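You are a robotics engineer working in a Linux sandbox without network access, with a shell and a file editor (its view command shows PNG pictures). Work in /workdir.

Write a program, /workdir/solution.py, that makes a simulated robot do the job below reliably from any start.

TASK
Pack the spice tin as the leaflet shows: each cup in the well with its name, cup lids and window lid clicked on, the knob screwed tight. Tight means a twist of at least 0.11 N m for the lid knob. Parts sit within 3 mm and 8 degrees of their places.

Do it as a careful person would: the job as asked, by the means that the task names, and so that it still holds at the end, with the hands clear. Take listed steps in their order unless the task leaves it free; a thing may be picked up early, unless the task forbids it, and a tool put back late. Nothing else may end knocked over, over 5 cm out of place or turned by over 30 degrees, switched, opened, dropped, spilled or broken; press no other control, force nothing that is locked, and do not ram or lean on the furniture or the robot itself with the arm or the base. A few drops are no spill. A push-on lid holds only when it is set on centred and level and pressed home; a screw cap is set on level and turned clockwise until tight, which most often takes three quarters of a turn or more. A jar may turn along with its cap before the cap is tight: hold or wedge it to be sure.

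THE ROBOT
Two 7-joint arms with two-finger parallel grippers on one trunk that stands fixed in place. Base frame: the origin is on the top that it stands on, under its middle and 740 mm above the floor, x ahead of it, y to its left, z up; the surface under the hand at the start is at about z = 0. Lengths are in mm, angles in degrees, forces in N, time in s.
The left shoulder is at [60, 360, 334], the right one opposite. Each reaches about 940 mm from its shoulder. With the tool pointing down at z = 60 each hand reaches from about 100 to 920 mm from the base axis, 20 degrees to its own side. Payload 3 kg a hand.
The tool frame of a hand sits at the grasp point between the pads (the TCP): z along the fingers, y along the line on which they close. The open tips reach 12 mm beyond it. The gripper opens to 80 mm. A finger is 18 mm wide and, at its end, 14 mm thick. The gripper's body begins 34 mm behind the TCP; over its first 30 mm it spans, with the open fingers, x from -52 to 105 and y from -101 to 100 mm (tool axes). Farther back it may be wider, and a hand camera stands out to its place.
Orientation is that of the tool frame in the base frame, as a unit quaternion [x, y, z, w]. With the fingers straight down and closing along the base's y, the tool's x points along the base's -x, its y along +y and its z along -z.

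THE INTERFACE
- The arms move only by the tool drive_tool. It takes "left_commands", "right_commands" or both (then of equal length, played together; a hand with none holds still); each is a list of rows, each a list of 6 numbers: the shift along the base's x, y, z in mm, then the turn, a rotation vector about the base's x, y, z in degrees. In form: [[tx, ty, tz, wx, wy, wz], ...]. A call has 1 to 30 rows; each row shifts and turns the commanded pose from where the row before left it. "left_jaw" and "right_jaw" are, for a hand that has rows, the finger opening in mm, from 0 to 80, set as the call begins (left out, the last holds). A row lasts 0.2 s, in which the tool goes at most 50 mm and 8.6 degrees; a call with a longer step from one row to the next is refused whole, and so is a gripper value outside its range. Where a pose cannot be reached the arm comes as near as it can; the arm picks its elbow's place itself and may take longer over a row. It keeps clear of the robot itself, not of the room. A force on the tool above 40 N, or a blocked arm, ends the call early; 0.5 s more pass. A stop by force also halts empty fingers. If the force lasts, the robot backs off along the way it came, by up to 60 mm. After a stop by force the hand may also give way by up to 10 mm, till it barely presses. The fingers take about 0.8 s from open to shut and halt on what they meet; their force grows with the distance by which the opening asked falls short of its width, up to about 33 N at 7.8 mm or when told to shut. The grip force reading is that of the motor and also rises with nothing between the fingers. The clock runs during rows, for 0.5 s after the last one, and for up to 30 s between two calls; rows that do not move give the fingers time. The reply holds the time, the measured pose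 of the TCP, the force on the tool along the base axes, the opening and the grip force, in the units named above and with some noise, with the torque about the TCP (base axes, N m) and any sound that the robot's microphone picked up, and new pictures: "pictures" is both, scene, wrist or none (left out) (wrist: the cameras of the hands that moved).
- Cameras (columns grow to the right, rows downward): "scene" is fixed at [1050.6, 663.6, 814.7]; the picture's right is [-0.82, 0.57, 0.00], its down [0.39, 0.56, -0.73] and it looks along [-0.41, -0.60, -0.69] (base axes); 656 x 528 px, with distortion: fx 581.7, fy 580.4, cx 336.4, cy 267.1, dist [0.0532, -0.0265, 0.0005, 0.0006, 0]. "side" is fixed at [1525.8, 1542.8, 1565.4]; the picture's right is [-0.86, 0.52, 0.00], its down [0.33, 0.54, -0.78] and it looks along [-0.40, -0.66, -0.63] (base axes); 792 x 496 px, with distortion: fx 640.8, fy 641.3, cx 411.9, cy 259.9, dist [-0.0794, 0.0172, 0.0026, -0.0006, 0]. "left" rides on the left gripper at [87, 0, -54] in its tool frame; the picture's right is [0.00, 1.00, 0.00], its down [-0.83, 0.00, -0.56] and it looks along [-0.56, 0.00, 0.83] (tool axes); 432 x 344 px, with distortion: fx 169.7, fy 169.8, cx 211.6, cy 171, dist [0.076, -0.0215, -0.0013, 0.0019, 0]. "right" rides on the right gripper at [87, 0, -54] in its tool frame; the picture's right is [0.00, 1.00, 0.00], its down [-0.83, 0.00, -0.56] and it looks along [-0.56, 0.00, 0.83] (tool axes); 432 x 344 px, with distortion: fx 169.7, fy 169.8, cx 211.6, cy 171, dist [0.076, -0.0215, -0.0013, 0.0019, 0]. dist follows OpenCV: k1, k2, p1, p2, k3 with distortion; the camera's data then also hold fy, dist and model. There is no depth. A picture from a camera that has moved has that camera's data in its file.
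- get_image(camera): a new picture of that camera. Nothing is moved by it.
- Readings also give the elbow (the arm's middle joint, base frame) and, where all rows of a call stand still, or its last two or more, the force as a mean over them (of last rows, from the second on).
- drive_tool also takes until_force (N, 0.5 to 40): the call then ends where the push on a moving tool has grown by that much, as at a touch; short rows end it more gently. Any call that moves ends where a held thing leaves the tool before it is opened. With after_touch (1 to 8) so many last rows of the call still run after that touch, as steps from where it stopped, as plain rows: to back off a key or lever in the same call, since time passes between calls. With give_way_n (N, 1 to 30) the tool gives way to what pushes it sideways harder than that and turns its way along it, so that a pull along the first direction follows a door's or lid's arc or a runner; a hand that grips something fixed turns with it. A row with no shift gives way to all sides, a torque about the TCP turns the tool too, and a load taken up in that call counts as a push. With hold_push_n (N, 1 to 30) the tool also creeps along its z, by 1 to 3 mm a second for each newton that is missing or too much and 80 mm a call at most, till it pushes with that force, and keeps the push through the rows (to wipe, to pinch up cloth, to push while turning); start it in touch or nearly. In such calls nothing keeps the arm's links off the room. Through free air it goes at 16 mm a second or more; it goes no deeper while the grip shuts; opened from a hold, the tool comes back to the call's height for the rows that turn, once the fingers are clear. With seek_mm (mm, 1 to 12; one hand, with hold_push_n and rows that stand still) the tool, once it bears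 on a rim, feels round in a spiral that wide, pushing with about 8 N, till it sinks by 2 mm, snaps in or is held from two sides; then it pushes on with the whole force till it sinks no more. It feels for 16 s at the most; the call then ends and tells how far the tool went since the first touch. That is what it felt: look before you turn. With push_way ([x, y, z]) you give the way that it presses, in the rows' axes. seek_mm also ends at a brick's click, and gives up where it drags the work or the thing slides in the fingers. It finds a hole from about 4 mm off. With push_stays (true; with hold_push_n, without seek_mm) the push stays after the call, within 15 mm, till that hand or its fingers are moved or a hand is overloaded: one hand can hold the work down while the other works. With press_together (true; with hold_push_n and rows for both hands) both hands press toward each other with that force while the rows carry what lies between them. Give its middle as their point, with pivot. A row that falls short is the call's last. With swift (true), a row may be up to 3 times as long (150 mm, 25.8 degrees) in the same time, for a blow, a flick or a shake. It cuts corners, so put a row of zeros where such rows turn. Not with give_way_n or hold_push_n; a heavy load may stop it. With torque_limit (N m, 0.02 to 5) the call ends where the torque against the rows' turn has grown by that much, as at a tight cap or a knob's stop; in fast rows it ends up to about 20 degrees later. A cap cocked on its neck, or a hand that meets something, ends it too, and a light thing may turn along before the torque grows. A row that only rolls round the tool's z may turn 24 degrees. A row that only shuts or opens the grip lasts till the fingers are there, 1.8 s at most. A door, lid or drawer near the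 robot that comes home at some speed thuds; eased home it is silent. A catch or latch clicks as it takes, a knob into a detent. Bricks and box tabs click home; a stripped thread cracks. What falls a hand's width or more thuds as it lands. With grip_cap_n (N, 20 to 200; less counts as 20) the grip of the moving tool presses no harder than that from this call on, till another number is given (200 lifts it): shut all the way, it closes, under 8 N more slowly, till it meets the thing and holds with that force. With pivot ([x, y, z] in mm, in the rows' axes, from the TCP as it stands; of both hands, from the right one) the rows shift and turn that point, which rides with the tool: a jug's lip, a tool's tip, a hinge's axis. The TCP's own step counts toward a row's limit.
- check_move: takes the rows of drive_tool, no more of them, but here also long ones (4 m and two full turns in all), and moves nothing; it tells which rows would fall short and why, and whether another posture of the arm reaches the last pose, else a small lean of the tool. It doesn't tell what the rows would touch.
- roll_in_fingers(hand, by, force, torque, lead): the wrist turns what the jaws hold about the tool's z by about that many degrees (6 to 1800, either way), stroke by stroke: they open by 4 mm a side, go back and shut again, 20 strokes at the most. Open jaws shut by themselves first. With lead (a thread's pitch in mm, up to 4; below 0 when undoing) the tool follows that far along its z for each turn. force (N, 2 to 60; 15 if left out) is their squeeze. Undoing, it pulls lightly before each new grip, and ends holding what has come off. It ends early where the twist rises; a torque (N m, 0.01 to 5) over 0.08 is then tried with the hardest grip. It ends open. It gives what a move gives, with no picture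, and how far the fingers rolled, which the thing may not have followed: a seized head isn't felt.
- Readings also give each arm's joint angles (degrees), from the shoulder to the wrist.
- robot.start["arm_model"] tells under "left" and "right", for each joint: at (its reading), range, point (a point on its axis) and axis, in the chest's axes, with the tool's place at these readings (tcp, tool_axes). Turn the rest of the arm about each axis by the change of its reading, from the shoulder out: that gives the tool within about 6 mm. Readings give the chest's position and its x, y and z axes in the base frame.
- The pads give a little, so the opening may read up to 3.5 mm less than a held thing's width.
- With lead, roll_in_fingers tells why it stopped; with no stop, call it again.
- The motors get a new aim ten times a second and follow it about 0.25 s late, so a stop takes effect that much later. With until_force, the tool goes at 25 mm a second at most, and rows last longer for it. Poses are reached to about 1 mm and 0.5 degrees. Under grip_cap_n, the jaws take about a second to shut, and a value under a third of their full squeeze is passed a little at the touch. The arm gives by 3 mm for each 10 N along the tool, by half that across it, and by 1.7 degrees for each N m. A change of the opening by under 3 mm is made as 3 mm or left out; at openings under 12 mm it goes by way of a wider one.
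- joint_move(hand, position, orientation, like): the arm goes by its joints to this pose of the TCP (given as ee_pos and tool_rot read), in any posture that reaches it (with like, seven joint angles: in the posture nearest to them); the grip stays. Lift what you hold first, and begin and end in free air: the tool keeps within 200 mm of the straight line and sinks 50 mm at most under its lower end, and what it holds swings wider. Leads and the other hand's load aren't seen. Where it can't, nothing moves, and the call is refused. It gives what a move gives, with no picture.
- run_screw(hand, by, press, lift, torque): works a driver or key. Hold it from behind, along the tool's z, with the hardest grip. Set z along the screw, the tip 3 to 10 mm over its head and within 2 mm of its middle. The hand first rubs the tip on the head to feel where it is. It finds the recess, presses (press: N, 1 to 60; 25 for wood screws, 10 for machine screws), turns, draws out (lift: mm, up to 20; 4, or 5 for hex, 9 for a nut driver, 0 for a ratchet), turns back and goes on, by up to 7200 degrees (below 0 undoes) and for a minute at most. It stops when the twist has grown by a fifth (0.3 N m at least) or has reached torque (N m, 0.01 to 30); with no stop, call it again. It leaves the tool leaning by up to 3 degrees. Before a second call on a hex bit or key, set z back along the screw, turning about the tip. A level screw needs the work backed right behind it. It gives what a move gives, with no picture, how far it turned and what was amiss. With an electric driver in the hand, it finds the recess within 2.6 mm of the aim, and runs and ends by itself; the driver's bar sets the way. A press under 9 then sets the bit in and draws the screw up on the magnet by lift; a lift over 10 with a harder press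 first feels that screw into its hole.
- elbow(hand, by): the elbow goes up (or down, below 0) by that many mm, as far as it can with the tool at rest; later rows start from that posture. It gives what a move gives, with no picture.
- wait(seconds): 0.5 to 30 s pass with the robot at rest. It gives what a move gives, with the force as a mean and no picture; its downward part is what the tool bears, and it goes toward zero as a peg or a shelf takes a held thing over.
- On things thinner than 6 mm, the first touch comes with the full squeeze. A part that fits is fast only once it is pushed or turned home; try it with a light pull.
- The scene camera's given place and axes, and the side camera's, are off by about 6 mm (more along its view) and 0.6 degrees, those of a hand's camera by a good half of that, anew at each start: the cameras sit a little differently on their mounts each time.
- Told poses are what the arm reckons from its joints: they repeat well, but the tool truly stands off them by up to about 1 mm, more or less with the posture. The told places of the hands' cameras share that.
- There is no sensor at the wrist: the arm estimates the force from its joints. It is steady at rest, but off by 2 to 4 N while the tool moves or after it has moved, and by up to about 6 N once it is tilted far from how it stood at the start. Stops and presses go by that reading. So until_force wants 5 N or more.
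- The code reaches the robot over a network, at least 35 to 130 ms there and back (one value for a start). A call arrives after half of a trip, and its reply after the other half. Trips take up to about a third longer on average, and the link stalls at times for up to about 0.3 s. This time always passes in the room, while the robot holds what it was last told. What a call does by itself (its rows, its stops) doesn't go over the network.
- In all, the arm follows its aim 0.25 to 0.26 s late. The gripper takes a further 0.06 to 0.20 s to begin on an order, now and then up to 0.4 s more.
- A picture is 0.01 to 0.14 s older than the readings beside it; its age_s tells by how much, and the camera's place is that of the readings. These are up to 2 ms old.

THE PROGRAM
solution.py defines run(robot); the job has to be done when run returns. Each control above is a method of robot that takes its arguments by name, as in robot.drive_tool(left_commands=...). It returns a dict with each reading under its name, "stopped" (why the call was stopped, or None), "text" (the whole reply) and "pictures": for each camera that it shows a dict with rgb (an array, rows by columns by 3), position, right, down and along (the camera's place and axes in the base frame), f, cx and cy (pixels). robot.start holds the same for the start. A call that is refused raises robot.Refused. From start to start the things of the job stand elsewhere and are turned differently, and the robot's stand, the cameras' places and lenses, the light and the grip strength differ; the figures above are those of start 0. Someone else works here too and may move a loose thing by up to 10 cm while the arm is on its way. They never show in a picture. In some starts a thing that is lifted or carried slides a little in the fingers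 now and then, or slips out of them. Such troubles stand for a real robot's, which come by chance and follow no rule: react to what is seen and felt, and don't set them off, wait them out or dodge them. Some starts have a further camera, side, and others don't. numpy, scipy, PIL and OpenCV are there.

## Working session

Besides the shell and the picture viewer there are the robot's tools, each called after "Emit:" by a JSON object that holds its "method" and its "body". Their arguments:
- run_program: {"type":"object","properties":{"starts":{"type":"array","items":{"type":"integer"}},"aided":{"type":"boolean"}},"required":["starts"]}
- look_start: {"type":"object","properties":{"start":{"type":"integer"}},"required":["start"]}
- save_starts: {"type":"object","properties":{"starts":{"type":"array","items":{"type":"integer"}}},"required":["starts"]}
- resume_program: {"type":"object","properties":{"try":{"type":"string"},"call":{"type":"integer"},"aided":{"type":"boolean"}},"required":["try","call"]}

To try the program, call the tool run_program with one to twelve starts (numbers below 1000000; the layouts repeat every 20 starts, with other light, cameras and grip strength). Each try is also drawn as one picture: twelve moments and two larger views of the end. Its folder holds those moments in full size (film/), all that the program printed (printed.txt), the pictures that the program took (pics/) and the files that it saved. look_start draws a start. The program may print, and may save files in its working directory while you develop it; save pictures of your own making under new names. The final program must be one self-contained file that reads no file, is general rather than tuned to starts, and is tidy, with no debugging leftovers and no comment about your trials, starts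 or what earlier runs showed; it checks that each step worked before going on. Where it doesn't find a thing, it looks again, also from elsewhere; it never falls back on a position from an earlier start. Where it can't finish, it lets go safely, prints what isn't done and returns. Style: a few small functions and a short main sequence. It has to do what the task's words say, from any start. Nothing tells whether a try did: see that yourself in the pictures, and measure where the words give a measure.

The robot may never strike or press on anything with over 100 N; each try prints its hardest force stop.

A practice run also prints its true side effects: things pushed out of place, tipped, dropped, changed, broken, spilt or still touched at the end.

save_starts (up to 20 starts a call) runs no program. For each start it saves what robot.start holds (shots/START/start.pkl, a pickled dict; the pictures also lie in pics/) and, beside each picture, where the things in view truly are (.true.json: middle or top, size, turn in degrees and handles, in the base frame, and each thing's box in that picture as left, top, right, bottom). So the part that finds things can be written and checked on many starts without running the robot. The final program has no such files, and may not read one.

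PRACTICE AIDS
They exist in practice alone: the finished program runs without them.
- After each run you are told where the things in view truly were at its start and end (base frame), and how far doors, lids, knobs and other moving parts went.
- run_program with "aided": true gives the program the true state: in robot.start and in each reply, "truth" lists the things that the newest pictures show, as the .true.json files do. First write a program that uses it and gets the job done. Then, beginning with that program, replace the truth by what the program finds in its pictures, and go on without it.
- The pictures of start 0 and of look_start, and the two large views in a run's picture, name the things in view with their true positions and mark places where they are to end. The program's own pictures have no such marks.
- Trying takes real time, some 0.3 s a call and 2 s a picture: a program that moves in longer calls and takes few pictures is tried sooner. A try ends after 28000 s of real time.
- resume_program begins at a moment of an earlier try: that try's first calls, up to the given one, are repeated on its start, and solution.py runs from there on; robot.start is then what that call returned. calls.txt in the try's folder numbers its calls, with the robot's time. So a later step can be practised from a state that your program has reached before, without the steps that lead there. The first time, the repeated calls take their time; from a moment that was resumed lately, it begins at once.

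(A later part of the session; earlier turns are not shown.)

```bash
cd /workdir && cat src/c_parts.py
```

```text
# ---------------------------------------------------------------- the loose parts

@dataclass(eq=False)
class Kind:
    name: str
    outlines: list  # the ways it may look; the last one is how it looks between the fingers
    rings: tuple    # the radii of the circles that it is found by, and their height
    body: list      # the upright cylinders that it fills: x, y, radius, height
    grip: tuple     # where the TCP takes it, in its own axes
    width: float    # what the hand reads when it holds it
    opening: float  # the opening with which the hand comes
    hover: float    # the height of the TCP from which it and its place are looked at
    round: bool = True

    @property
    def tops(self):
        """The ways it may look in the tin, where a well hides the foot of a cup."""
        return CUP_RIMS if self is CUP else self.outlines

    @property
    def radius(self):
        return max(np.hypot(x, y) + radius for x, y, radius, _ in self.body)

    @property
    def height(self):
        return max(height for *_, height in self.body)


CRADLE_OFFSET, INNER_PLATE, CUP_LID_SEAT, WINDOW_SEAT = 48.0, 4.0, 30.3, 72.0
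KNOB_START, KNOB_THREAD, KNOB_PITCH, KNOB_TWIST = 30.7, 1400.0, 1.0, 0.2
BODY_OVER_RIM, WINDOW_TOP, STUD_FOOT = 49.5, 86.7, WINDOW_SEAT + KNOB_START

CUP_RIMS = [np.vstack([circle(25, 35.7, TOP, BRIGHT), circle(25, 33, FOOT, BRIGHT)]),
            np.vstack([circle(-24.2, 35.6, MARK), circle(25.7, 35), circle(25.9, 30.3, FOOT)])]
CRADLE = mirrored(mirrored(np.vstack([
    line((42.8, 0), (42.8, 13), 8.9), line((42, 13.45), (16, 13.45), 8.9),
    line((16, 10.6), (39, 10.6), 8.9), line((39.9, 10), (39.9, 0), 8.9)]), 0), 1)
CRADLES = mirrored(moved(CRADLE, pose([0, CRADLE_OFFSET])), 1)
CRADLE_ENDS = [(x, side * CRADLE_OFFSET, 14, 9) for x in (-30, 30) for side in (-1, 1)]
SCOOP_OUTLINE = mirrored(np.vstack([
    line((36.9, 0), (36.9, 4), 12.3, TOP, WOOD, 0.4), line((37.6, 0), (37.6, 4), 1.2, FOOT, WOOD, 0.4),
    line((34, 5.7), (-3, 5.7), 10.6, TOP, WOOD), line((34, 5.9), (-3, 5.9), 2, FOOT, WOOD),
    line((-10, 8.8), (-33, 8.8), 9.5, TOP, WOOD), line((-12, 8.9), (-30, 8.9), 2.4, FOOT, WOOD),
    line((-37.9, 3.5), (-37.9, 0), 2.7, MARK, WOOD, 0.4),
    line((-33, 6.9), (-16, 6.9), 12.8), line((-11.3, 4), (-11.3, 0), 13, FOOT, EDGE, 0.8)]), 1)

KNOB_PIECES = [np.vstack([circle(radius, z) for radius, z in piece])[:, :3] for piece in
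               ([(8.5, 0), (8.5, 11)], [(8.5, 11), (14.6, 13.7), (14.6, 21.7)])]

CUP = Kind("cup", [np.vstack([rim, circle(26.2, 4, FOOT)]) for rim in CUP_RIMS],
           ((25.8, 23.8), 34), [(0, 0, 26, 36)], (0, 0, 40.5), 51, 68, 135)
CUP_LID = Kind("cup lid", [np.vstack([circle(26.2, 9, MARK), circle(-20.3, 9, MARK), circle(6.4, 19.3)])],
               ((26.2, 20.3), 9), [(0, 0, 26, 9), (0, 0, 7, 20)], (0, 0, 23), 12.5, 30, 135)
INNER_LID = Kind("inner lid", [np.vstack([circle(102.8, 4.2), circle(-95.9, 4.2, MARK), CRADLES])],
                 ((102.8, 95.9), 4), [(0, 0, 103, 5), (0, 0, 9, 19), *CRADLE_ENDS], (0, 0, 18.5), 16.8, 36, 145, round=False)
SCOOP = Kind("scoop", [SCOOP_OUTLINE], None,
             [(x, 0, 10, 13) for x in (-29, -15, 0, 15, 29)], (4.5, 0, 14.5), 10.9, 30, 125, round=False)
WINDOW_LID = Kind("window lid", [np.vstack([circle(107.7, 14.7), circle(-84.7, 14.7, MARK)])],
                  ((107.7, 84.7), 14.7), [(0, 0, 108, 15), (0, 0, 10, 40)], (0, 0, 29), 19.1, 40, 155)
KNOB = Kind("knob", [np.vstack([circle(14.6, 21.7), circle(14.6, 13.7, FOOT)])],
            ((14.6,), 20), [(0, 0, 15, 24)], (0, 0, 22), 28.4, 48, 155)
KINDS = CUP, CUP_LID, INNER_LID, SCOOP, WINDOW_LID, KNOB
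LOOSE_FITS = CUP, INNER_LID, SCOOP


@dataclass(eq=False)
class Thing:
    kind: Kind
    name: str
    pose: np.ndarray
    score: float = 1.0


def cradles_yaw(view, lid):
    """The inner lid's pose, turned to where its red cradles are seen."""
    walls = np.c_[CRADLES[:, :2] - 1.5 * CRADLES[:, 3:5], CRADLES[:, 2]]
    points = np.array([carry(lid @ pose([0, 0], yaw), walls) for yaw in range(180)])
    redness = np.clip(tint(view.colours(points))[..., 0], 0, 0.6) * view.shows(points)
    return lid @ pose([0, 0], redness.mean(1).argmax())


def find_scoops(view, z=0):
    """The poses of slim wooden things of a scoop's length; x leads from the bowl to the handle."""
    grid = view.ground(z + 8, 1.0)
    colour = tint(view.colours(grid))
    wood = (colour[..., 0] - colour[..., 1] > 0.38) & (colour[..., 1] < -0.15) & view.shows(grid)
    count, blobs, stats, _ = cv2.connectedComponentsWithStats(wood.astype(np.uint8))
    for blob in range(1, count):
        if 600 < stats[blob, cv2.CC_STAT_AREA] < 2400:
            points = grid[blobs == blob][:, :2]
            way = np.linalg.svd(points - points.mean(0), full_matrices=False)[2]
            length, width = ((points - points.mean(0)) @ way.T).T
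            if 66 < np.ptp(length) < 92 and np.ptp(width) < 34:
                middle = (length.min() + length.max()) / 2
                ends = [width[(np.abs(length - middle - side * 20) < 10)].std() for side in (-1, 1)]
                yield pose([*(points.mean(0) + middle * way[0]), z], heading(way[0] * np.sign(ends[0] - ends[1])))


def candidates(view, kind):
    """Rough poses on the table, each with a score, at which a thing of this kind may stand."""
    if kind is SCOOP:
        return [(0.9, guess) for guess in find_scoops(view)]
    found = [(score, pose(middle)) for score, middle in find_rings(view, *kind.rings, least=0.5)[:12]]
    return [(score, cradles_yaw(view, guess)) for score, guess in found] if kind is INNER_LID else found


def colour_of(view, where, radius, z):
    return np.median(tint(view.colours(drum(where @ pose([0, 0, z]), radius, 0))), 0)


def spice_of(view, cup):
    colour = colour_of(view, cup, 9, 33)
    return min(SPICES, key=lambda name: np.linalg.norm(colour - SPICES[name]))


def is_dark(view, knob):
    return colour_of(view, knob, 8, 22)[2] < colour_of(view, knob, 32, 0)[2] - 0.07


def distinct(things):
    """Of things that overlap, the one seen best."""
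    kept = []
    for thing in sorted(things, key=lambda thing: -thing.score - 0.2 * (thing.kind is not KNOB)):
        reaches = [10 if item.kind is SCOOP else 0.8 * item.kind.radius for item in [thing] + kept]
        if all(apart(thing.pose, other.pose) > reaches[0] + reach for other, reach in zip(kept, reaches[1:])):
            kept.append(thing)
    return kept


def locate(view, kind, guess, outlines=None):
    """The level pose near guess at which the picture shows a part, and how well it does."""
    guesses = [guess @ pose([shift, 0]) for shift in ((0, -4, 4) if kind is SCOOP else (0,))]
    return best_fit([view], outlines or kind.outlines, guesses, (4, 4, 0, 0, 0, 4 * (not kind.round)))


def locate_freely(views, kind, guesses):
    """The pose near the guesses, at any height and tilt, at which several pictures show a part."""
    return best_fit(views, kind.tops, guesses, (4, 4, 4, 6, 6, 4 * (not kind.round)))


def search(views, kind, near, others, count=60000):
    """Looks for a part that has fallen near a pose and may lie aslant; the parts at the other poses are not it."""
    random = np.random.default_rng(0)
    outline = kind.tops[-1][::len(kind.tops[-1]) // 40]

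    def best_of(places, turns, keep):
        distance = np.linalg.norm(places[:, None] - np.reshape([other[:3, 3] for other in others], (-1, 3)), axis=-1)
        upright = turns.as_matrix()[:, 2, 2]
        lowest = places[:, 2] - (kind is not SCOOP) * 0.8 * kind.radius * np.sqrt(np.maximum(1 - upright ** 2, 0))
        possible = (distance.min(1, initial=99) > 14) & (lowest > -3) & (upright > 0.7)
        places, turns = places[possible], turns[possible]
        order = np.argsort(-sum(view.edginess(outline, places, turns.as_matrix()) for view in views))[:keep]
        return places[order], turns[order]

    def drawn():
        places = np.c_[random.normal(near[:2, 3], 35, (count, 2)), random.uniform(-2, 95, count)]
        tipping = np.c_[random.normal(0, 1, (count, 2)) * random.choice([2, 8, 18], (count, 1)), np.zeros(count)]
        spin = Rotation.from_euler("z", random.uniform(0, 360, count), degrees=True)
        return places, Rotation.from_rotvec(tipping, degrees=True) * spin

    found = [near]
    for _ in range(8):
        places, turns = best_of(*drawn(), 150)
        for spread in (4, 3, 2, 1.5, 1, 0.7):
            picks = np.arange(40 * len(places)) % len(places)
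            shakes = random.normal(0, spread, (len(picks), 6)) * (np.arange(len(picks)) >= len(places))[:, None]
            twists = Rotation.from_rotvec(shakes[:, 3:] / kind.radius)
            places, turns = best_of(places[picks] + shakes[:, :3], twists * turns[picks], 100)
        found.append(nudged(pose(places[0]), [0, 0, 0, *turns[0].as_rotvec(degrees=True)]))
    return locate_freely(views, kind, found)


def dark_patches(view, z):
    """The dark patches of a knob's size that the picture shows at a height, each as its level points."""
    grid = view.ground(z, 1.0)
    grey = view.colours(grid).mean(-1)
    dark = (grey < 0.6 * cv2.medianBlur(grey.astype(np.uint8), 81)) & view.shows(grid)
    count, blobs, stats, _ = cv2.connectedComponentsWithStats(dark.astype(np.uint8))
    return [grid[blobs == blob][:, :2] for blob in range(1, count)
            if stats[blob, cv2.CC_STAT_AREA] > 400 and stats[blob, 2:4].max() < 46]


def lowest_point(knob):
    return carry(knob, np.vstack(KNOB_PIECES))[:, 2].min()


def fallen_knob(views, spot):
    """The pose of a knob that rests near a spot on its foot, side or head, and how well its shape fits the pictures."""
    level, ticks = spot[2] + KNOB.height / 2, np.arange(-45, 45, 0.5)
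    grid = np.dstack([*np.meshgrid(spot[0] + ticks, spot[1] + ticks), np.full((180, 180), level)])

    def sharp(image):
        return cv2.GaussianBlur(image, (0, 0), 1.5) - cv2.GaussianBlur(image, (0, 0), 4)

    def shape(view, where):
        mask = np.zeros((100, 100), np.uint8)
        for piece in KNOB_PIECES:
            corners = 16 * (view.crossing(carry(where, piece), level) - spot[:2] + 25)
            cv2.fillConvexPoly(mask, cv2.convexHull(corners.astype(np.int32)), 255, cv2.LINE_AA, 3)
        return sharp(mask.astype(np.float32))

    greys = [view.colours(grid).mean(-1) + 1 for view in views]
    darks = [sharp(-np.log(np.clip(grey / np.median(grey), 0.4, 1))) for grey in greys]
    fits = []
    for tilt, yaw in [(0, 0), (180, 0)] + [(tilt, yaw) for tilt in (66, 90) for yaw in range(0, 360, 6)]:
        where = pose(spot, yaw) @ nudged(np.eye(4), [0, 0, 0, 0, tilt, 0]) @ pose([0, 0, -14])
        where[2, 3] += spot[2] - lowest_point(where)
        match = np.mean([cv2.matchTemplate(dark, shape(view, where), cv2.TM_CCORR_NORMED)
                         for view, dark in zip(views, darks)], axis=0)
        _, quality, _, corner = cv2.minMaxLoc(match)
        fits.append((nudged(where, [*(np.array(corner) / 2 - 20), 0]), quality))
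    return max(fits, key=lambda result: result[1])


def find_things(view, known=()):
    """The loose parts that stand on the table in a picture; the known ones are tried at their places, too."""
    things = []
    for kind in KINDS:
        for score, guess in candidates(view, kind) + [(0.7, thing.pose) for thing in known if thing.kind is kind]:
            slant = view.slant(guess[:3, 3])
            on_table = (view.off_table(drum(guess, kind.radius + 8, 0)) == 0).mean() > 0.25
            if slant > 1.15 or not on_table or kind is KNOB and not is_dark(view, guess):
                continue
            where, quality = locate(view, kind, guess)
            if quality > 0.5 and score + quality > 1.25:
                name = spice_of(view, where) if kind is CUP else kind.name
                things.append(Thing(kind, name, where, (score + quality) / 2 - 0.1 * slant))
    return distinct(things)
```

```bash
cd /workdir && cat src/d_arm.py src/e_bench.py
```

```text
# ---------------------------------------------------------------- the arms

TRAVEL, LOW_CARRY, REACH, WRIST_RANGE = 135.0, 45.0, (272.0, 788.0), (-105.0, 195.0)
LEANS = (-30.0, 50.0)  # how far the hand can lean with its fingers on the table
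CAMERA, STILL = np.array([87.0, 0.0, -54.0]), [0.0] * 6


def hand_pose(position, yaw, lean=0.0):
    """The fingers point down and the camera is on the side away from yaw; a lean lifts the camera."""
    matrix = pose(position, yaw)
    matrix[:3, :3] = matrix[:3, :3] @ Rotation.from_euler("y", 180 + lean, degrees=True).as_matrix()
    return matrix


def hand_yaw(tool):
    return heading(tool[:, 1]) - 90


def wrist_point(tool):
    return tool[:2, 3] - 210 * tool[:2, 2]


def hand_points(opening):
    """Points on the fingers, the gripper's body, the camera and the wrist, in the tool's axes."""
    fingers = [(x, side * (opening / 2 + y), z) for x in (-9, 9) for side in (-1, 1)
               for y, z in ((0, 12.5), (14, 12.5), (14, 2), (20, -8), (26, -20))]
    body = [(side * x, y, z) for y in np.linspace(-102, 102, 13) for side in (-1, 1)
            for x, z in ((21, -34), (31, -52), (31, -78), (31, -104))]
    fittings = [(x, y, z) for y in (-22, 0, 22)
                for x, z in ((-52, -45), (-52, -70), (40, -62), (60, -62), (77, -53), (95, -49), (112, -62))]
    wrist = [(*(52 * along(yaw)), z) for yaw in range(0, 360, 45) for z in (-110, -150, -190)]
    return np.array(fingers + body + fittings + wrist)


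class Arm:
    def __init__(self, robot, name):
        self.robot, self.name, self.side = robot, name, 1 if name == "left" else -1
        self.shoulder = np.array([60.0, 360.0 * self.side])
        self.border = 130.0  # how far it may reach across the middle while the other arm is parked
        self.mount, self.sounds = np.zeros(6), ""
        self.held, self.grip = None, None
        self.read(robot.start)

    def read(self, reply):
        self.tool = pose(reply[self.name + "_ee_pos"])
        self.tool[:3, :3] = Rotation.from_quat(reply[self.name + "_tool_rot"]).as_matrix()
        self.opening, self.push = reply[self.name + "_opening"], reply[self.name + "_contact_force"][2]
        self.stopped = reply.get("stopped") or ""
        self.sounds += str(reply.get("heard") or "")

    def look(self):
        picture = self.robot.get_image(camera=self.name)["pictures"][self.name]
        return View(picture, self.tool, self.opening, self.mount)

    def bearing(self, tool):
        return heading(tool[:2, 3] - self.shoulder)

    def wrist(self, tool):
        """The hand's turn against the line from the shoulder, counted as the last joint runs."""
        return wrap(self.side * (self.bearing(tool) - hand_yaw(tool)) - 45) + 45

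    def upright(self, position, wrist):
        return hand_pose(position, self.bearing(pose(position)) - self.side * wrist)

    def reaches(self, tool):
        distance, wrist = np.linalg.norm(wrist_point(tool) - self.shoulder), self.wrist(tool)
        return (REACH[0] + 25 * (wrist > 130) < distance < REACH[1] and WRIST_RANGE[0] < wrist < WRIST_RANGE[1]
                and self.side * tool[1, 3] > -self.border)

    def strain(self, tool):
        """A cost that grows with the reach, the wrist's turn, and the turn from where the hand is."""
        return (np.linalg.norm(tool[:2, 3] - self.shoulder) / 10 + abs(self.wrist(tool) - 20) / 15
                + abs(wrap(hand_yaw(tool) - hand_yaw(self.tool))) / 36)

    def rows(self, start, goal, step):
        """Rows from one pose to another that turn the way round which the wrist allows."""
        turn = self.bearing(goal) - self.bearing(start) - self.side * (self.wrist(goal) - self.wrist(start))
        first, last = (Rotation.from_matrix(end[:3, :3]) for end in (start, goal))
        tipping = (Rotation.from_euler("z", -turn, degrees=True) * last * first.inv()).as_rotvec(degrees=True)
        shift = goal[:3, 3] - start[:3, 3]
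        count = int(max(np.linalg.norm(shift) / step, np.hypot(turn, np.linalg.norm(tipping)) / 8)) + 1
        shares = np.linspace(0, 1, count + 1)
        turns = (Rotation.from_euler("z", turn * shares, degrees=True)
                 * Rotation.from_rotvec(np.outer(shares, tipping), degrees=True))
        return np.c_[np.tile(shift / count, (count, 1)), (turns[1:] * turns[:-1].inv()).as_rotvec(degrees=True)].tolist()

    def drive(self, rows, jaw=None, **options):
        """Plays the rows till they end or are stopped; notices when the hand has lost its load."""
        if jaw is not None:
            options[self.name + "_jaw"] = float(jaw)
        for start in range(0, len(rows), 30):
            self.read(self.robot.drive_tool(**{self.name + "_commands": rows[start:start + 30]}, **options))
            if self.held and ("left the tool" in self.stopped or self.opening < self.held.kind.width / 2):
                thing, self.held = self.held, None
                thing.pose = self.tool @ self.grip
                trace('SLIP', thing.name, self.tool[:3, 3], self.sounds[-12:])  #DBG
                raise Astray(self, thing)
            if self.stopped:
                break

    def go(self, *goals, step=None, within=3.0, rest=0, jaw=None):
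        """Moves through free air by these poses, and makes up for what is missing at the last."""
        step = step or (22 if self.held else 40)
        for _ in range(4):
            path = [self.tool, *goals]
            self.drive(sum((self.rows(*leg, step) for leg in zip(path, path[1:])), []) + [STILL] * rest, jaw)
            if self.stopped:
                raise OutOfReach(f"the {self.name} arm was stopped on its way")
            goals, miss = goals[-1:], np.linalg.norm(self.tool[:3, 3] - goals[-1][:3, 3])
            if miss < within:
                return
        if miss > 3:
            raise OutOfReach(f"the {self.name} arm does not get to its place")

    def rise(self, z):
        if self.tool[2, 3] < z - 3:
            self.go(raised(self.tool, z), step=12 if self.held else 20, within=15)

    def low_level(self):
        """The tool's height at which the held thing just passes over what lies on the table."""
        return LOW_CARRY + self.tool[2, 3] - (self.tool @ self.grip)[2, 3]

    def berth(self, goal):
        """How far from the tin's wall the tool has to stay to carry the held thing low to a goal."""
        return max(self.held.kind.radius, 105 if max(tilt_of(self.tool), tilt_of(goal)) > 10 else 42) + 15

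    def feel_to(self, z, step):
        """Moves the tool to a height, or till it meets resistance; returns how far above that height it is."""
        self.drive(self.rows(self.tool, raised(self.tool, z), step), until_force=7.0)
        return self.tool[2, 3] - z

    def shut_on(self, thing, width):
        """Shuts the fingers on a thing; tells whether they hold it, and opens them again if not."""
        opening = self.opening
        self.drive([STILL], jaw=0)
        trace('  width', self.opening)  #DBG
        if self.stopped or abs(self.opening - width) > 3:
            self.drive([STILL] * 3, jaw=min(opening, 80))
            return False
        self.held = thing
        return True

    def pull_free(self):
        """Lifts the held thing a little; if it holds fast, lets it go where it was."""
        start, kind = self.tool[2, 3], self.held.kind
        if self.feel_to(start + 20, step=3) < -4:
            self.feel_to(start, step=3)
            self.let_go(kind.opening)
            raise Trouble(f"the {kind.name} is stuck where it does not belong")

    def roll(self, by, torque):
        """Turns the knob in the fingers along its thread; returns how far they rolled."""
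        reply = self.robot.roll_in_fingers(hand=self.name, by=by, force=20, torque=torque, lead=np.sign(by) * KNOB_PITCH)
        self.read(reply)
        return reply["fingers rolled"]

    def ease(self):
        if self.push > 3:
            self.drive([[0, 0, (self.push - 1) / 2.8, 0, 0, 0]])

    def let_go(self, opening):
        self.ease()
        self.held = None
        self.drive([STILL] * 3, jaw=opening)


# ---------------------------------------------------------------- what stands where

class Bench:
    """The two arms and what they have seen: the tin, what is packed in it, and the loose things."""

    def __init__(self, robot):
        self.arms = self.left, self.right = Arm(robot, "left"), Arm(robot, "right")
        self.tin, self.packed, self.middle = None, {}, 0.0
        self.things, self.overviews, self.tried = [], [], []

    def filled(self):
        return [name for name in SPICES if name in self.packed]

    def note_packed(self, key, kind, where):
        self.packed[key] = Thing(kind, key, np.linalg.inv(self.tin) @ where)

    def home(self, arm):
        return hand_pose([470, arm.side * max(360, arm.side * self.middle + 380), 330], 0)

    def park(self, arm):
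        if np.abs(arm.tool - self.home(arm)).max() > 15:
            self.travel(arm, self.home(arm))

    def other(self, arm):
        return self.right if arm is self.left else self.left

    def use(self, arm):
        self.park(self.other(arm))
        arm.border = abs(self.home(self.other(arm))[1, 3]) - 230
        return arm

    def inward(self, point):
        """The nearest point that is well away from the leaflet and the table's ends."""
        return np.clip(point, [460, self.middle - 420], [900, self.middle + 420])

    def in_the_open(self, point):
        return (self.inward(point) == point).all()

    def travel(self, arm, goal, **options):
        """Goes above the things to a pose, and turns the hand only well away from the table's borders."""
        path = [arm.tool, goal]
        if apart(*path) > 60 or abs(arm.wrist(goal) - arm.wrist(arm.tool)) > 25:
            path[1:1] = [nudged(end, [*(self.inward(end[:2, 3]) - end[:2, 3]), 0]) for end in path]
        way = np.vstack([np.linspace(start[:2, 3], end[:2, 3], 20) for start, end in zip(path, path[1:])])
        low = arm.held and self.beside_tin(way, arm.berth(goal)).all()
        level = arm.low_level() if low else TRAVEL + 15 * ("window lid" in self.packed)
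        arm.rise(level)
        arm.go(*[raised(end, max(end[2, 3], level)) for end in path[1:]], within=8, **options)

    def beside_tin(self, points, margin):
        return np.linalg.norm(points - self.tin[:2, 3], axis=-1) > TIN_RADIUS + margin

    def bring(self, arm, goal):
        """Carries the held thing toward a pose over the tin, low and over bare table as far as it can."""
        size = arm.held.kind.radius
        spots = np.array([(x, self.middle + y) for x in range(480, 721, 20) for y in range(-400, 401, 20)])
        low, high = (np.linspace(np.tile(end[:2, 3], (len(spots), 1)), spots, 30) for end in (arm.tool, goal))
        cost = np.where(self.beside_tin(low, arm.berth(goal) + 5).all(0), 0, np.inf)
        for way, weight in ((low, 1), (high, 2)):
            risky = ~self.beside_tin(way, size)
            for thing in self.things:
                risky |= np.linalg.norm(way - thing.pose[:2, 3], axis=-1) < thing.kind.radius + size
            cost += np.linalg.norm(way[-1] - way[0], axis=1) * (weight + 6 * risky.mean(0))
        stop = arm.upright([*spots[cost.argmin()], 0], arm.wrist(goal))
        if size < 50 and cost.min() < np.inf and arm.reaches(stop):
            self.travel(arm, stop)

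    def look_from(self, arm, tool, **options):
        self.travel(arm, tool, rest=2, **options)
        return arm.look()

    def notice(self, view):
        """Brings the list of loose things up to date with a picture; returns those that it shows."""
        view.hide(drum(self.tin, TIN_RADIUS + 2, TIN_RIM + 3))
        found = [thing for thing in find_things(view, self.things) if apart(thing.pose, self.tin) > TIN_RADIUS]

        def gone(thing):
            plain = view.shows(drum(thing.pose, min(thing.kind.radius, 60), thing.kind.height)).all()
            return plain and view.slant(thing.pose[:3, 3]) < 0.75 or any(
                apart(thing.pose, other.pose) < 25 and other.score > thing.score - 0.15 for other in found)

        self.things = distinct([thing for thing in self.things if not gone(thing)] + found)
        return [thing for thing in found if thing in self.things]

    def survey(self, arm, outward=False):
        """Looks over the table on this arm's side of the tin, ahead or toward the table's end."""
        self.use(arm)
        if outward:
            stations = [(x, y, 230, -85, 0) for x, y in ((620, 170), (620, 340), (620, 480), (400, 480), (400, 300))]
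        else:
            stations = [(620, y, 215, 0, 0) for y in (100, 290, 480)] + [(440, y, 225, 0, 20) for y in (480, 270)]
        first = len(self.overviews)
        for x, y, z, wrist, lean in stations:
            position = [x, self.middle + arm.side * y, z]
            view = self.look_from(arm, arm.upright(position, wrist) if outward else hand_pose(position, 0, lean), jaw=80)
            self.overviews.append(view)
            self.notice(view)
        trace('survey', [(t.name, t.pose[:2, 3].round(), round(float(t.score), 2)) for t in self.things])  #DBG
        return self.overviews[first:]

    def recall(self, name):
        """The loose thing of this name that is next to take; looks over the table again if none is known."""
        for arm, outward in [(arm, outward) for outward in (False, True) for arm in self.arms[::-1]] + [(None, None)]:
            known = [thing for thing in self.things if thing.name == name]
            if known:
                best = max(thing.score for thing in known)
                return min((thing for thing in known if thing.score > best - 0.12),
                           key=lambda thing: apart(thing.pose, self.tin))
            if arm:
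                self.survey(arm, outward)
        raise Trouble(f"no {name} is to be seen on the table")

    def off_table(self, points):
        return np.min([view.off_table(points) for view in self.overviews], axis=0)

    def clearance(self, tool, opening, taken=None):
        """How far the hand at this pose stays from the tin's wall and from all parts but one."""
        points = carry(tool, hand_points(opening))
        outward = np.linalg.norm(points[:, :2] - self.tin[:2, 3], axis=1) - TIN_RADIUS
        gaps = [np.maximum(outward - 1 if self.beside_tin(tool[:2, 3], 0) else -outward - 3, points[:, 2] - TIN_RIM)]
        parts = [(thing.kind, thing.pose) for thing in self.things if thing is not taken]
        for kind, where in parts + [(thing.kind, self.tin @ thing.pose) for thing in self.packed.values()]:
            for x, y, radius, height in kind.body * int(apart(where, tool) < 250):
                offset = points - carry(where, np.array([x, y, height]))
                gaps.append(np.maximum(np.linalg.norm(offset[:, :2], axis=1) - radius, offset[:, 2]))
        return np.min(gaps)

    def hidden(self, tool, thing):
        """Whether the tin's wall stands between the camera of a hand at this pose and a thing beside it."""
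        sight = np.linspace(carry(tool, CAMERA), thing.pose[:3, 3] + [0, 0, thing.kind.height / 2], 30)
        return self.beside_tin(sight[-1, :2], 0) and (~self.beside_tin(sight[:, :2], 0) & (sight[:, 2] < TIN_RIM + 8)).any()

    def intrusion(self, tool):
        """How far the hand at this pose stands out toward the leaflet or beyond the table's ends."""
        points = carry(tool, hand_points(60))
        points = points[(points[:, 0] < 420) | (np.abs(points[:, 1] - self.middle) > 480)]
        points[:, 0] = np.minimum(points[:, 0], 560)
        return self.off_table(points).max() if len(points) else 0.0

    def tin_outline(self, view, tin):
        """The edges that the tin shows from above, with what is packed in it so far."""
        def shown(key):
            return moved(self.packed[key].kind.tops[0], self.packed[key].pose)

        if "window lid" in self.packed:
            return shown("window lid")
        if "inner lid" in self.packed:
            inside = [shown("inner lid")]
        else:
            inside = [shown(name + " lid" if name + " lid" in self.packed else name) for name in self.filled()]
            inside.append(label_outline(view, tin, self.filled()))
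        return np.vstack([TIN_OUTLINE, seen_inside(view, tin, np.vstack(inside))])

    def tin_guesses(self, view):
        """Groups of poses that the tin may have, the likeliest first."""
        yield around(self.tin, 3)
        if "inner lid" not in self.packed and (guess := find_open_tin(view, self.filled())) is not None:
            yield around(guess, 3)
        rings = ((107.7, 84.7), WINDOW_SEAT + 14.7) if "window lid" in self.packed else ((105.2,), TIN_RIM)
        for _, middle in find_rings(view, *rings, least=0.3)[:2]:
            yield [pose(middle, yaw_of(self.tin) + turn) for turn in sorted(range(-28, 29, 4), key=abs)]

    def track(self, view):
        """Finds the tin in a picture, where it was or elsewhere; tells whether it did."""
        spreads = (5, 5, 0, 0, 0, 3 * ("window lid" not in self.packed))
        fits = []
        for guesses in self.tin_guesses(view):
            fits += [fit([view], self.tin_outline(view, guess), guess, spreads) for guess in guesses]
            tin, quality = max(fits, key=lambda result: result[1])
            if quality > 0.55:
                break
        trace('  track', tin[:2, 3], round(yaw_of(tin), 1), round(quality, 2), 'first', round(fits[0][1], 2), round(apart(fits[0][0], tin), 1))  #DBG
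        if quality > 0.45:
            self.tin = tin
        return quality > 0.45


def find_tin(bench, arm):
    """Looks for the empty tin, first in the middle of the table and then beside it."""
    for x, y in ((540, -40), (640, -40), (540, 200), (540, -200), (440, 0)):
        tin = find_open_tin(bench.look_from(arm, hand_pose([x, y, 290], 0, 10), jaw=80))
        if tin is not None:
            return tin
    raise Trouble("the tin is not to be seen")


def true_up(bench, arm):
    """Learns the error of this arm's camera mount from the labels in the empty tin."""
    for attempt in range(3):
        if bench.tin is None or attempt:
            bench.tin = find_tin(bench, bench.use(arm))
            bench.middle = bench.middle or bench.tin[1, 3]
        bench.use(arm)
        views = []
        for wrist, z in ((-90, 135), (-25, 190), (45, 108), (115, 190), (180, 108)):
            tool = arm.upright([*bench.tin[:2, 3], z], wrist)
            views.append(bench.look_from(arm, nudged(tool, [*(35 * along(hand_yaw(tool))), 0]), jaw=80))
        try:
            arm.mount, bench.tin = calibrate(views)
            return
        except Trouble:
            continue
    raise Trouble(f"the {arm.name} camera could not be trued up on the tin's labels")
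```

```bash
cd /workdir && cat src/f_steps.py
```

```text
# ---------------------------------------------------------------- taking and putting down

@dataclass
class Step:
    """One part to be packed."""
    key: str        # what it is called once it is in
    kind: Kind
    wanted: str     # the name of the loose thing
    base: str       # the packed part that it rests on, or None for the tin itself
    seat: np.ndarray  # its pose on that base
    entry: float    # the height over the seat at which it may first touch


@dataclass
class Grip:
    arm: Arm
    tool: np.ndarray
    opening: float
    width: float
    plain: bool     # whether the part can be packed as it is held
    blame: int = 12  # what it counts against a like grip that this one was tried


def seat_pose(bench, step):
    return bench.tin @ (bench.packed[step.base].pose if step.base else np.eye(4)) @ step.seat


def seat_turns(bench, step, seat):
    """The turns about its seat's axis with which a part may go in, the best first."""
    if step.kind is SCOOP:
        return [0]
    if step.kind is INNER_LID:
        return [0, 180]
    if apart(seat, bench.tin) < 30:
        return sorted(range(0, 360, 60), key=lambda turn: abs(wrap(yaw_of(seat) + turn)))
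    outward = heading(seat[:2, 3] - bench.tin[:2, 3]) - yaw_of(seat)
    return [outward + turn for turn in ((0, 180) if step.kind is CUP else (0, 25, -25, 180))]


def setting_pose(bench, step, arm, grip, seat):
    """The pose of the tool that holds the part on its seat, or None where this arm cannot."""
    for turn in seat_turns(bench, step, seat):
        tool = seat @ pose([0, 0], turn) @ np.linalg.inv(grip)
        if arm.reaches(tool):
            return tool
    return None


def grip_choices(thing):
    """Ways to take a thing: the tool's pose, the opening before and after, and how awkward it is."""
    kind = thing.kind
    ways = [(kind.grip, turn, kind.opening, kind.width, 0) for turn in range(0, 360, 180 if kind is SCOOP else 10)]
    if kind is SCOOP:
        ways += [((15, 0, kind.grip[2]), half + askew, 30 + 0.6 * abs(askew), kind.width, 10 + abs(askew))
                 for half in (0, 180) for askew in (0, -15, 15, -25, 25, -35, 35, -43, 43)]
        ways += [((0, 0, kind.grip[2]), turn, 80, 75, 60) for turn in (90, 270)]
    for point, turn, opening, width, awkward in ways:
        for lean, rise in [(0, 0), (25, 2.5)] + [(0, 2.5), (0, 5)] * int(thing.pose[2, 3] > 2):
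            tool = hand_pose(carry(thing.pose, np.array(point)) + [0, 0, rise], yaw_of(thing.pose) + turn, lean)
            crooked = np.degrees(abs(tool[:3, 1] @ thing.pose[:3, 2]))
            if crooked < 12:
                yield tool, opening, width, awkward + (lean or 6 * rise) + 2 * round(crooked)


def held_pose(thing, tool):
    """A thing's pose in the axes of the tool once the fingers have shut on it and turned it their way."""
    askew, where = hand_yaw(tool) - yaw_of(thing.pose), thing.pose
    if thing.kind.round:
        where = where @ pose([0, 0], askew)
    elif thing.kind is SCOOP:
        where = pose(tool[:2, 3], wrap(askew, 90)) @ pose(-tool[:2, 3]) @ where
    held = np.linalg.inv(tool) @ where
    held = nudged(np.eye(4), [0, 0, 0, np.degrees(np.arctan(held[1, 2] / held[2, 2])), 0, 0]) @ held
    return nudged(held, [0, -held[1, 3], 0])


def choose_grip(bench, step, thing, tried=()):
    """The grip that keeps the hand clear of everything, needs no second one if it can, and was not tried."""
    best, seat = (np.inf, None), seat_pose(bench, step)
    for tool, opening, width, awkward in grip_choices(thing):
        arms = [arm for arm in bench.arms if arm.reaches(tool)]
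        clearance = bench.clearance(tool, opening, thing) if arms else 0
        if clearance < 2.5:
            continue
        cost = awkward + 4 * bench.intrusion(tool) - 3 * min(clearance, 15)
        cost += 20 * bench.hidden(nudged(tool, [0, 0, 20]), thing)
        for arm in arms:
            plain = not awkward and setting_pose(bench, step, arm, held_pose(thing, tool), seat) is not None
            blame = sum(old.blame for old in tried if old.arm is arm and abs(arm.wrist(old.tool) - arm.wrist(tool)) < 25)
            best = min(best, (cost + arm.strain(tool) + blame + 70 * (not plain), Grip(arm, tool, opening, width, plain)),
                       key=lambda choice: choice[0])
    if best[1] is None:
        raise Trouble(f"no hand can get at the {thing.kind.name}")
    return best[1]


def take(bench, thing, grip):
    """Comes down to a thing, looks once more and shuts the fingers; tells whether they hold it."""
    arm, kind = grip.arm, thing.kind
    above = max(grip.tool[2, 3] + 12, thing.pose[2, 3] + kind.height + 22)
    arm.go(raised(grip.tool, above), step=14, rest=2, jaw=grip.opening)
    where, quality = locate(arm.look(), kind, thing.pose, kind.outlines[-1:])
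    trace('  second', (where - thing.pose)[:2, 3], round(wrap(yaw_of(where) - yaw_of(thing.pose)), 1), round(quality, 2))  #DBG
    if bench.hidden(arm.tool, thing):
        where = thing.pose
    elif quality < 0.42:
        return False
    tool, thing.pose = where @ np.linalg.inv(thing.pose) @ grip.tool, where
    arm.go(raised(tool, above), within=0.5)
    short = arm.feel_to(tool[2, 3], step=3.5)
    trace('  take', thing.name, tool[:3, 3], 'short', round(short, 1), arm.tool[:3, 3])  #DBG
    if short > 2:
        return False
    arm.grip = held_pose(thing, arm.tool)
    return arm.shut_on(thing, grip.width)


def free_spots(bench, arm):
    """Places on the table, the nearest first, where the held thing is out of the way and easy to take."""
    size = arm.held.kind.radius
    nearest, margin = (560, 100) if arm.held.kind is KNOB else (440, size + 25)

    def free(spot):
        gap = min([apart(spot, thing.pose) - thing.kind.radius - size for thing in bench.things], default=99)
        return gap > 20 and apart(spot, bench.tin) > 235 and not bench.off_table(drum(spot, margin, 0)).any()

    spots = [pose([x, bench.middle + y]) for x in range(nearest, 720, 20) for y in range(-460, 461, 20)]
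    return sorted(filter(free, spots), key=lambda spot: apart(spot, arm.tool) + apart(spot, bench.tin))


def put_aside(bench, arm, step=None):
    """Sets the held thing down on the table; with a step, so that one hand can pack it from there."""
    thing, seat = arm.held, step and seat_pose(bench, step)
    for spot in free_spots(bench, arm):
        where = pose(spot[:2, 3], yaw_of(seat if step and thing.kind is SCOOP else arm.tool @ arm.grip))
        tools = [where @ pose([0, 0], turn) @ np.linalg.inv(arm.grip) for turn in (0, 20, -20, 45, -45, 90, -90, 180)]
        tools = [tool for tool in tools if arm.reaches(tool) and bench.clearance(tool, 80) > 8
                 and bench.intrusion(tool) < 10 and (tilt_of(tool) < 10 or bench.in_the_open(wrist_point(tool)))]
        if not tools or step and not choose_grip(bench, step, Thing(thing.kind, "", tools[0] @ arm.grip)).plain:
            continue
        trace('  aside', tools[0][:3, 3])  #DBG
        bench.travel(arm, tools[0])
        if arm.feel_to(tools[0][2, 3] - 3, step=4) < 11:
            arm.let_go(min(80, arm.opening + 14))
            bench.things.append(Thing(thing.kind, thing.name, tools[0] @ arm.grip))
            return
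    raise Trouble(f"there is no free place for the {thing.kind.name}")


def fetch(bench, step):
    """Finds the step's part, looks at it again from close by and takes it; returns the arm that holds it."""
    for _ in range(12):
        thing = bench.recall(step.wanted)
        first = choose_grip(bench, step, thing, bench.tried)
        bench.tried.append(first)
        arm = bench.use(first.arm)
        view = bench.look_from(arm, raised(first.tool, step.kind.hover), jaw=80)
        seen = [other for other in bench.notice(view) if other.name == thing.name and apart(other.pose, thing.pose) < 15]
        trace(' fetch', step.key, arm.name, 'yaw', round(hand_yaw(first.tool)), 'plain', first.plain, thing.pose[:2, 3], [(t.pose[:2, 3], round(float(t.score), 2)) for t in seen])  #DBG
        if not seen:
            bench.things = [other for other in bench.things if other is not thing]
            bench.notice(bench.look_from(arm, raised(arm.tool, 230)))
            continue
        thing = seen[0]
        grip = choose_grip(bench, step, thing, bench.tried[:-1])
        if grip.arm is not arm or abs(arm.wrist(grip.tool) - arm.wrist(first.tool)) > 35:
            continue
        arm.go(raised(grip.tool, arm.tool[2, 3]), jaw=grip.opening)
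        if take(bench, thing, grip):
            bench.things.remove(thing)
            if grip.plain:
                return arm
            put_aside(bench, arm, step)
    raise Trouble(f"the {step.kind.name} could not be taken")


# ---------------------------------------------------------------- packing

def check_hold(arm, view):
    """Measures how the part lies in the fingers now, and hides it in the view; tells whether it was seen."""
    kind, expected = arm.held.kind, arm.tool @ arm.grip
    how = (3, 0.1, 0.7, 0, 1, 0), (2.5, 1.5, 1, 0.6)
    where, quality = fit([view], kind.outlines[-1], expected, *how)
    if quality < 0.55:
        slides = [expected @ pose([x, 0, z]) for z in (0, -3) for x in (0, -4, 4)]
        where, quality = best_fit([view], kind.outlines[-1:], slides, *how)
    slid = np.linalg.norm((where - expected)[:3, 3]) > 2
    trace('  hold', (np.linalg.inv(expected) @ where)[:3, 3], 'tilt', round(tilt_of(where), 1), round(quality, 2))  #DBG
    if quality > (0.5 if slid else 0.65):
        arm.grip = np.linalg.inv(arm.tool) @ where
    where = arm.tool @ arm.grip
    if kind.radius < 50:
        view.hide(drum(where, kind.radius + 1, kind.height) if kind is not SCOOP else
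                  carry(where, np.array([(x, y, z) for x in (-39, 39) for y in (-10, 10) for z in (0, 14)])))
    else:
        for yaw in range(0, 360, 15):
            view.hide(carry(where, np.array([[*(radius * along(yaw + turn)), z] for radius in kind.rings[0]
                                             for turn in (-8, 8) for z in (-1, kind.rings[1] + 1)])))
    return quality > (0.5 if slid else 0.3)


def find_base(bench, step, view):
    """Measures anew the packed part that the step's part rests on."""
    if step.base:
        base = bench.packed[step.base]
        spreads = (2, 2, 0, 0, 0, 2 * (not base.kind.round))
        where, quality = best_fit([view], base.kind.tops, [bench.tin @ base.pose], spreads, (1, 0.8, 0.6))
        trace('  base', (np.linalg.inv(bench.tin) @ where - base.pose)[:2, 3], round(quality, 2))  #DBG
        if quality > 0.4:
            bench.note_packed(step.base, base.kind, where)


def aim(bench, step, arm):
    """Holds the part over its seat and measures both; returns the tool's pose that seats it, or None."""
    hold_seen = False
    for height in (0, 0, 80, 0, 160, 0):
        tool = setting_pose(bench, step, arm, arm.grip, seat_pose(bench, step))
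        if tool is None:
            break
        if arm.tool[2, 3] < arm.low_level() and bench.beside_tin(arm.tool[:2, 3], 0):
            bench.bring(arm, tool)
        view = bench.look_from(arm, raised(tool, step.kind.hover + height))
        hold_seen |= check_hold(arm, view)
        if bench.track(view) and hold_seen:
            find_base(bench, step, view)
            tool = setting_pose(bench, step, arm, arm.grip, seat_pose(bench, step))
            if tool is not None and not height and apart(tool, arm.tool) < 10:
                return tool
    return None


def set_in(arm, step, tool):
    """Lowers the part onto its seat; tells whether it got down there."""
    lowest = BODY_OVER_RIM if step.kind is CUP else 0
    arm.go(raised(tool, arm.tool[2, 3]))
    if arm.feel_to(tool[2, 3] + step.entry, step=5) > 3:
        return False
    arm.go(nudged(tool, [0, 0, step.entry]), within=0.4)
    trace('  entry', arm.tool[:3, 3] - tool[:3, 3])  #DBG
    arm.sounds = ""
    arm.feel_to(max(tool[2, 3] - 4, lowest), step=1.4)
    gap = arm.tool[2, 3] - max(tool[2, 3], lowest)
    trace('  set', tool[:3, 3], 'gap', round(gap, 1), arm.tool[:3, 3], arm.push, arm.sounds)  #DBG
    return gap < (2 if step.kind is CUP else 3.2)


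def press_home(arm):
    """Pushes in small steps till the lid is heard to snap; tells whether it did."""
    for _ in range(14):
        if "snap" in arm.sounds or "click" in arm.sounds:
            return True
        if arm.push > 31:
            break
        arm.drive([[0, 0, -1.5, 0, 0, 0]])
        trace('   press', arm.tool[:3, 3], arm.push, arm.sounds)  #DBG
    return False


def screw_tight(arm):
    """Turns the knob clockwise till a fresh grip turns it no more; takes it off if it jams early or runs free."""
    arm.ease()
    knob, arm.held, turned = arm.held, None, 0.0
    for _ in range(6):
        gained = arm.roll(720, KNOB_TWIST)
        turned += gained
        trace('   roll', turned, arm.tool[:3, 3], arm.stopped)  #DBG
        tight = "rose to the torque" in arm.stopped and gained < 30
        if tight and turned > KNOB_THREAD / 2:
            return True
        if tight or turned > 2 * KNOB_THREAD:
            break
    arm.roll(-min(turned, KNOB_THREAD) - 360, 2 * KNOB_TWIST)
    if not arm.shut_on(knob, KNOB.width):
        raise Astray(arm, knob)
    arm.pull_free()
    return False


def look_round(bench, arm, spot, heights):
    """Pictures of a spot from several sides, the first one with the hand turned as it is."""
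    first = arm.wrist(arm.tool)
    way = -70 if first > 45 else 70
    tools = [arm.upright([*spot, z], first + way * turn) for turn, z in zip((0, 1, 2), heights)]
    return [bench.look_from(arm, tool) for tool in tools if arm.reaches(tool)]


def accept(bench, step, where, quality):
    """Notes the part as packed if it was seen well and lies flat on its seat; tells whether it does."""
    seat, points = seat_pose(bench, step), step.kind.tops[0][:, :3]
    shift = carry(where, points).mean(0) - carry(seat, points).mean(0)
    rise = np.abs(carry(where, points) - carry(seat, points))[:, 2].max()
    turn = wrap(yaw_of(where) - yaw_of(seat), 360 if step.kind is SCOOP else 180) * (not step.kind.round)
    trace('  inspect', step.key, shift, 'rise', round(rise, 1), 'turn', round(turn, 1), round(quality, 2))  #DBG
    if quality > 0.45 and rise < 3.2 and np.linalg.norm(shift[:2]) < 3.2 and abs(turn) < 6:
        bench.note_packed(step.key, step.kind, nudged(seat, [*shift[:2], 0, 0, 0, turn]))
    return step.key in bench.packed


def fasten(bench, step, arm):
    """Makes the part fast on its seat and lets it go; tells whether it is packed."""
    thing, kind, seat = arm.held, step.kind, seat_pose(bench, step)
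    thing.pose = arm.tool @ arm.grip
    if kind in LOOSE_FITS:
        arm.let_go(arm.opening + (7 if kind is CUP else 11))
        views = look_round(bench, arm, seat[:2, 3], (kind.hover, kind.hover + 10))
        if not accept(bench, step, *locate_freely(views, kind, [seat])):
            raise Astray(arm, thing)
        return True
    if not (screw_tight(arm) if kind is KNOB else press_home(arm)):
        return False
    arm.let_go(kind.width + 12)
    bench.note_packed(step.key, kind, seat)
    return True


def look_down(bench, arm, near):
    """Pictures of the table near a pose, one after the other from four sides."""
    spot = np.clip(near[:2, 3], [430, bench.middle - 450], [700, bench.middle + 450])
    for wrist, z in ((0, 210), (80, 190), (160, 190), (-80, 190)):
        yield bench.look_from(arm, arm.upright([*spot, z], wrist), jaw=80)


def seen_on_table(bench, arm, thing):
    """Looks for a fallen part on the table; tells whether it stands there."""
    before = sum(other.name == thing.name for other in bench.things)
    for view in look_down(bench, arm, thing.pose):
        bench.notice(view)
        report(thing)  #DBG
        if sum(other.name == thing.name for other in bench.things) > before:
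            return True
    return False


def lift_out(bench, step, thing):
    """Takes a part that lies aslant or in the tin and sets it on the table, unless it holds fast."""
    grip = choose_grip(bench, step, thing, bench.tried)
    bench.tried.append(grip)
    arm = bench.use(grip.arm)
    bench.travel(arm, raised(grip.tool, step.kind.hover + 10), jaw=grip.opening)
    if not take(bench, thing, grip):
        raise Astray(arm, thing)
    arm.pull_free()
    put_aside(bench, arm, step)


def knob_spots(bench, view):
    """The places on the table, the window lid or its stud where a picture shows something like the knob."""
    for floor, inner, outer in ((0, TIN_RADIUS + 12, np.inf), (WINDOW_TOP, 15, TIN_RADIUS), (STUD_FOOT, 0, 10)):
        for patch in dark_patches(view, floor + KNOB.height / 2):
            spot = pose([*patch.mean(0), floor])
            on_table = (view.off_table(drum(spot, 30, 0)) == 0).mean() > 0.6
            if inner <= apart(spot, bench.tin) < outer and (floor or on_table):
                yield spot


def find_knob(bench, arm, near):
    """The pose of the knob, however it lies; looks near a pose first and then all over the table."""
    def pictures():
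        yield from look_down(bench, bench.use(arm), near)
        yield from look_down(bench, bench.use(arm), bench.tin)
        for other in bench.arms:
            yield from bench.survey(other)

    for view in pictures():
        for spot in knob_spots(bench, view):
            nearest = min(bench.arms, key=lambda other: apart(spot, pose(other.shoulder)) - 99 * (other is arm))
            views = look_round(bench, bench.use(nearest), spot[:2, 3], [spot[2, 3] + 130] * 3)
            where, quality = fallen_knob(views, spot[:3, 3]) if views else (None, 0)
            trace('KNOB', spot[:3, 3], where is not None and (where[:3, 3], where[:3, 2]), round(quality, 2))  #DBG
            if quality > 0.3:
                return where
    raise Trouble("the knob that went astray is not to be found")


def righting_grip(bench, knob):
    """The grip from which leaning the hand brings the knob nearest to upright, and that last lean."""
    axis, choices = knob[:3, 2], []
    point, width = ([0, 0, -4.5], 17) if axis[2] < -0.9 else ([0, 0, 21], KNOB.width)
    position = carry(knob, np.array(point))
    position[2] = max(position[2], lowest_point(knob) + 17)
    for yaw, lean in product(heading(axis) + np.arange(0, 360, 180 if abs(axis[2]) < 0.9 else 15), (0, 25, *LEANS)):
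        tool, wanted = hand_pose(position, yaw, lean), lean - heading([axis[2], along(yaw) @ axis[:2]])
        miss, last = min((abs(wrap(wanted - last)), last) for last in (*LEANS, np.clip(wanted, *LEANS)))
        clearance = bench.clearance(tool, KNOB.opening)
        cost = 2 * max(miss, 10) + (abs(lean) + abs(last)) / 5 + 4 * bench.intrusion(tool) - 8 * min(clearance, 12)
        cost += 300 * (lean != 0 and not bench.in_the_open(wrist_point(tool)))
        cost += sum(5 * old.blame for old in bench.tried if np.abs(old.tool - tool)[:3, :3].max() < 0.3
                    and apart(old.tool, tool) < 5)
        choices += [(cost + arm.strain(tool), Grip(arm, tool, KNOB.opening, width, False), last)
                    for arm in bench.arms if arm.reaches(tool) and clearance > 1]
    if not choices:
        raise Trouble("no hand can get at the fallen knob")
    return min(choices, key=lambda choice: choice[0])[1:]


def stand_knob_up(bench, step, arm, knob):
    """Takes the knob and sets it down with the hand leant over till it stands; on its stud, screws it on."""
    for _ in range(8):
        knob.pose = find_knob(bench, arm, knob.pose)
        bench.things = [thing for thing in bench.things if thing.kind is not KNOB]
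        upright = knob.pose[2, 2] > 0.9
        if upright and knob.pose[2, 3] < 5:
            bench.things.append(knob)
            return
        grip, lean = righting_grip(bench, knob.pose)
        bench.tried.append(grip)
        arm = bench.use(grip.arm)
        trace('  right', arm.name, grip.tool[:3, 3], 'yaw', round(hand_yaw(grip.tool)), 'lean', round(tilt_of(grip.tool)), lean)  #DBG
        bench.travel(arm, grip.tool, jaw=grip.opening)
        arm.go(nudged(grip.tool, [0, 0, 35]), step=14, within=0.7)
        if arm.feel_to(grip.tool[2, 3], step=3.5) < 2 and arm.shut_on(knob, grip.width):
            height = -lowest_point(hand_pose([0, 0, 0], 0, lean) @ np.linalg.inv(arm.tool) @ knob.pose)
            arm.grip = np.linalg.inv(hand_pose([0, 0, max(height, 16)], 0, lean))
            if upright and knob.pose[2, 3] > WINDOW_TOP + 5 and fasten(bench, step, arm):
                return
            arm.pull_free()
            put_aside(bench, arm)
            knob.pose = bench.things.pop().pose
    raise Trouble("the knob does not stay upright")


def recover(bench, step, arm, thing):
    """Finds a part that has gone astray: on the table, on its seat, or where it has to be lifted out."""
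    if thing.kind is KNOB:
        return stand_knob_up(bench, step, arm, thing)
    if bench.beside_tin(thing.pose[:2, 3], 0) and seen_on_table(bench, arm, thing):
        return
    arm.rise(step.kind.hover)
    arm.let_go(80)
    views = look_round(bench, arm, thing.pose[:2, 3], [step.kind.hover + 20] * 3)
    report(thing)  #DBG
    bench.track(views[0])
    others = [bench.tin @ other.pose for other in bench.packed.values() if other.kind is thing.kind]
    where, quality = search(views, thing.kind, thing.pose, others + [other.pose for other in bench.things])
    trace('FOUND', where[:3, 3], 'tilt', round(tilt_of(where)), round(quality, 2))  #DBG
    if quality < 0.58:
        if not seen_on_table(bench, arm, thing):
            raise Trouble(f"the {thing.kind.name} that went astray is not to be found")
    elif not (step.kind in LOOSE_FITS and accept(bench, step, where, quality)):
        lift_out(bench, step, Thing(thing.kind, thing.name, where))


def put_in(bench, step, arm):
    """Brings the held part to its seat and makes it fast; if that fails twice, sets it on the table again."""
    for _ in range(2):
        tool = aim(bench, step, arm)
        if tool is None:
            break
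        if set_in(arm, step, tool) and fasten(bench, step, arm):
            return
        trace('AGAIN', step.key)  #DBG
    trace('ASIDE', step.key)  #DBG
    put_aside(bench, arm, step)
    if step.kind is KNOB:
        raise Astray(arm, bench.things[-1])


def pack(bench, step):
    """Packs the step's part, with new tries where something goes wrong."""
    astray, hindrances, bench.tried = None, 0, []
    for _ in range(12):
        try:
            if astray:
                recover(bench, step, astray.arm, astray.thing)
                astray = None
            for arm in bench.arms:
                if arm.held:
                    put_aside(bench, arm, step)
            if step.key not in bench.packed:
                put_in(bench, step, fetch(bench, step))
            if step.key in bench.packed:
                return
        except Astray as event:
            astray = event
        except OutOfReach as trouble:
            hindrances += 1
            if hindrances > 3:
                raise
            print(f"Trying another way, as {trouble}.")
            for grip in bench.tried[-1:]:
                grip.blame = 1000
    raise Trouble(f"the {step.kind.name} does not go into its place")


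def leaflet():
    """The steps in the order of the leaflet."""
    steps = [Step(name, CUP, name, None, well_pose(np.eye(4), name), 12) for name in SPICES]
    steps += [Step(name + " lid", CUP_LID, "cup lid", name, pose([0, 0, CUP_LID_SEAT]), 9) for name in SPICES]
    steps += [Step("inner lid", INNER_LID, "inner lid", None, pose([0, 0, TIN_LEDGE]), 28)]
    steps += [Step(name + " scoop", SCOOP, "scoop", "inner lid", pose([0, side * CRADLE_OFFSET, INNER_PLATE]), 9)
              for name, side in (("first", -1), ("second", 1))]
    steps += [Step("window lid", WINDOW_LID, "window lid", None, pose([0, 0, WINDOW_SEAT]), 14)]
    return steps + [Step("knob", KNOB, "knob", "window lid", pose([0, 0, KNOB_START]), 14)]


def clear_away(bench):
    """Sets down what a hand still holds and takes both hands away."""
    for arm in sorted(bench.arms, key=lambda arm: arm.tool[2, 3]):
        try:
            if arm.held:
                put_aside(bench, arm)
            bench.park(arm)
        except (Trouble, arm.robot.Refused) as trouble:
            print("While clearing away:", trouble)


def run(robot):
    bench, steps = Bench(robot), leaflet()
    try:
        for arm in bench.arms:
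            true_up(bench, arm)
            bench.survey(arm)
        for step in steps:
            pack(bench, step)
    except (Trouble, robot.Refused) as trouble:
        print(f"Stopped: {trouble}.")
        print("Not done:", ", ".join(step.key for step in steps if step.key not in bench.packed))
    clear_away(bench)
```

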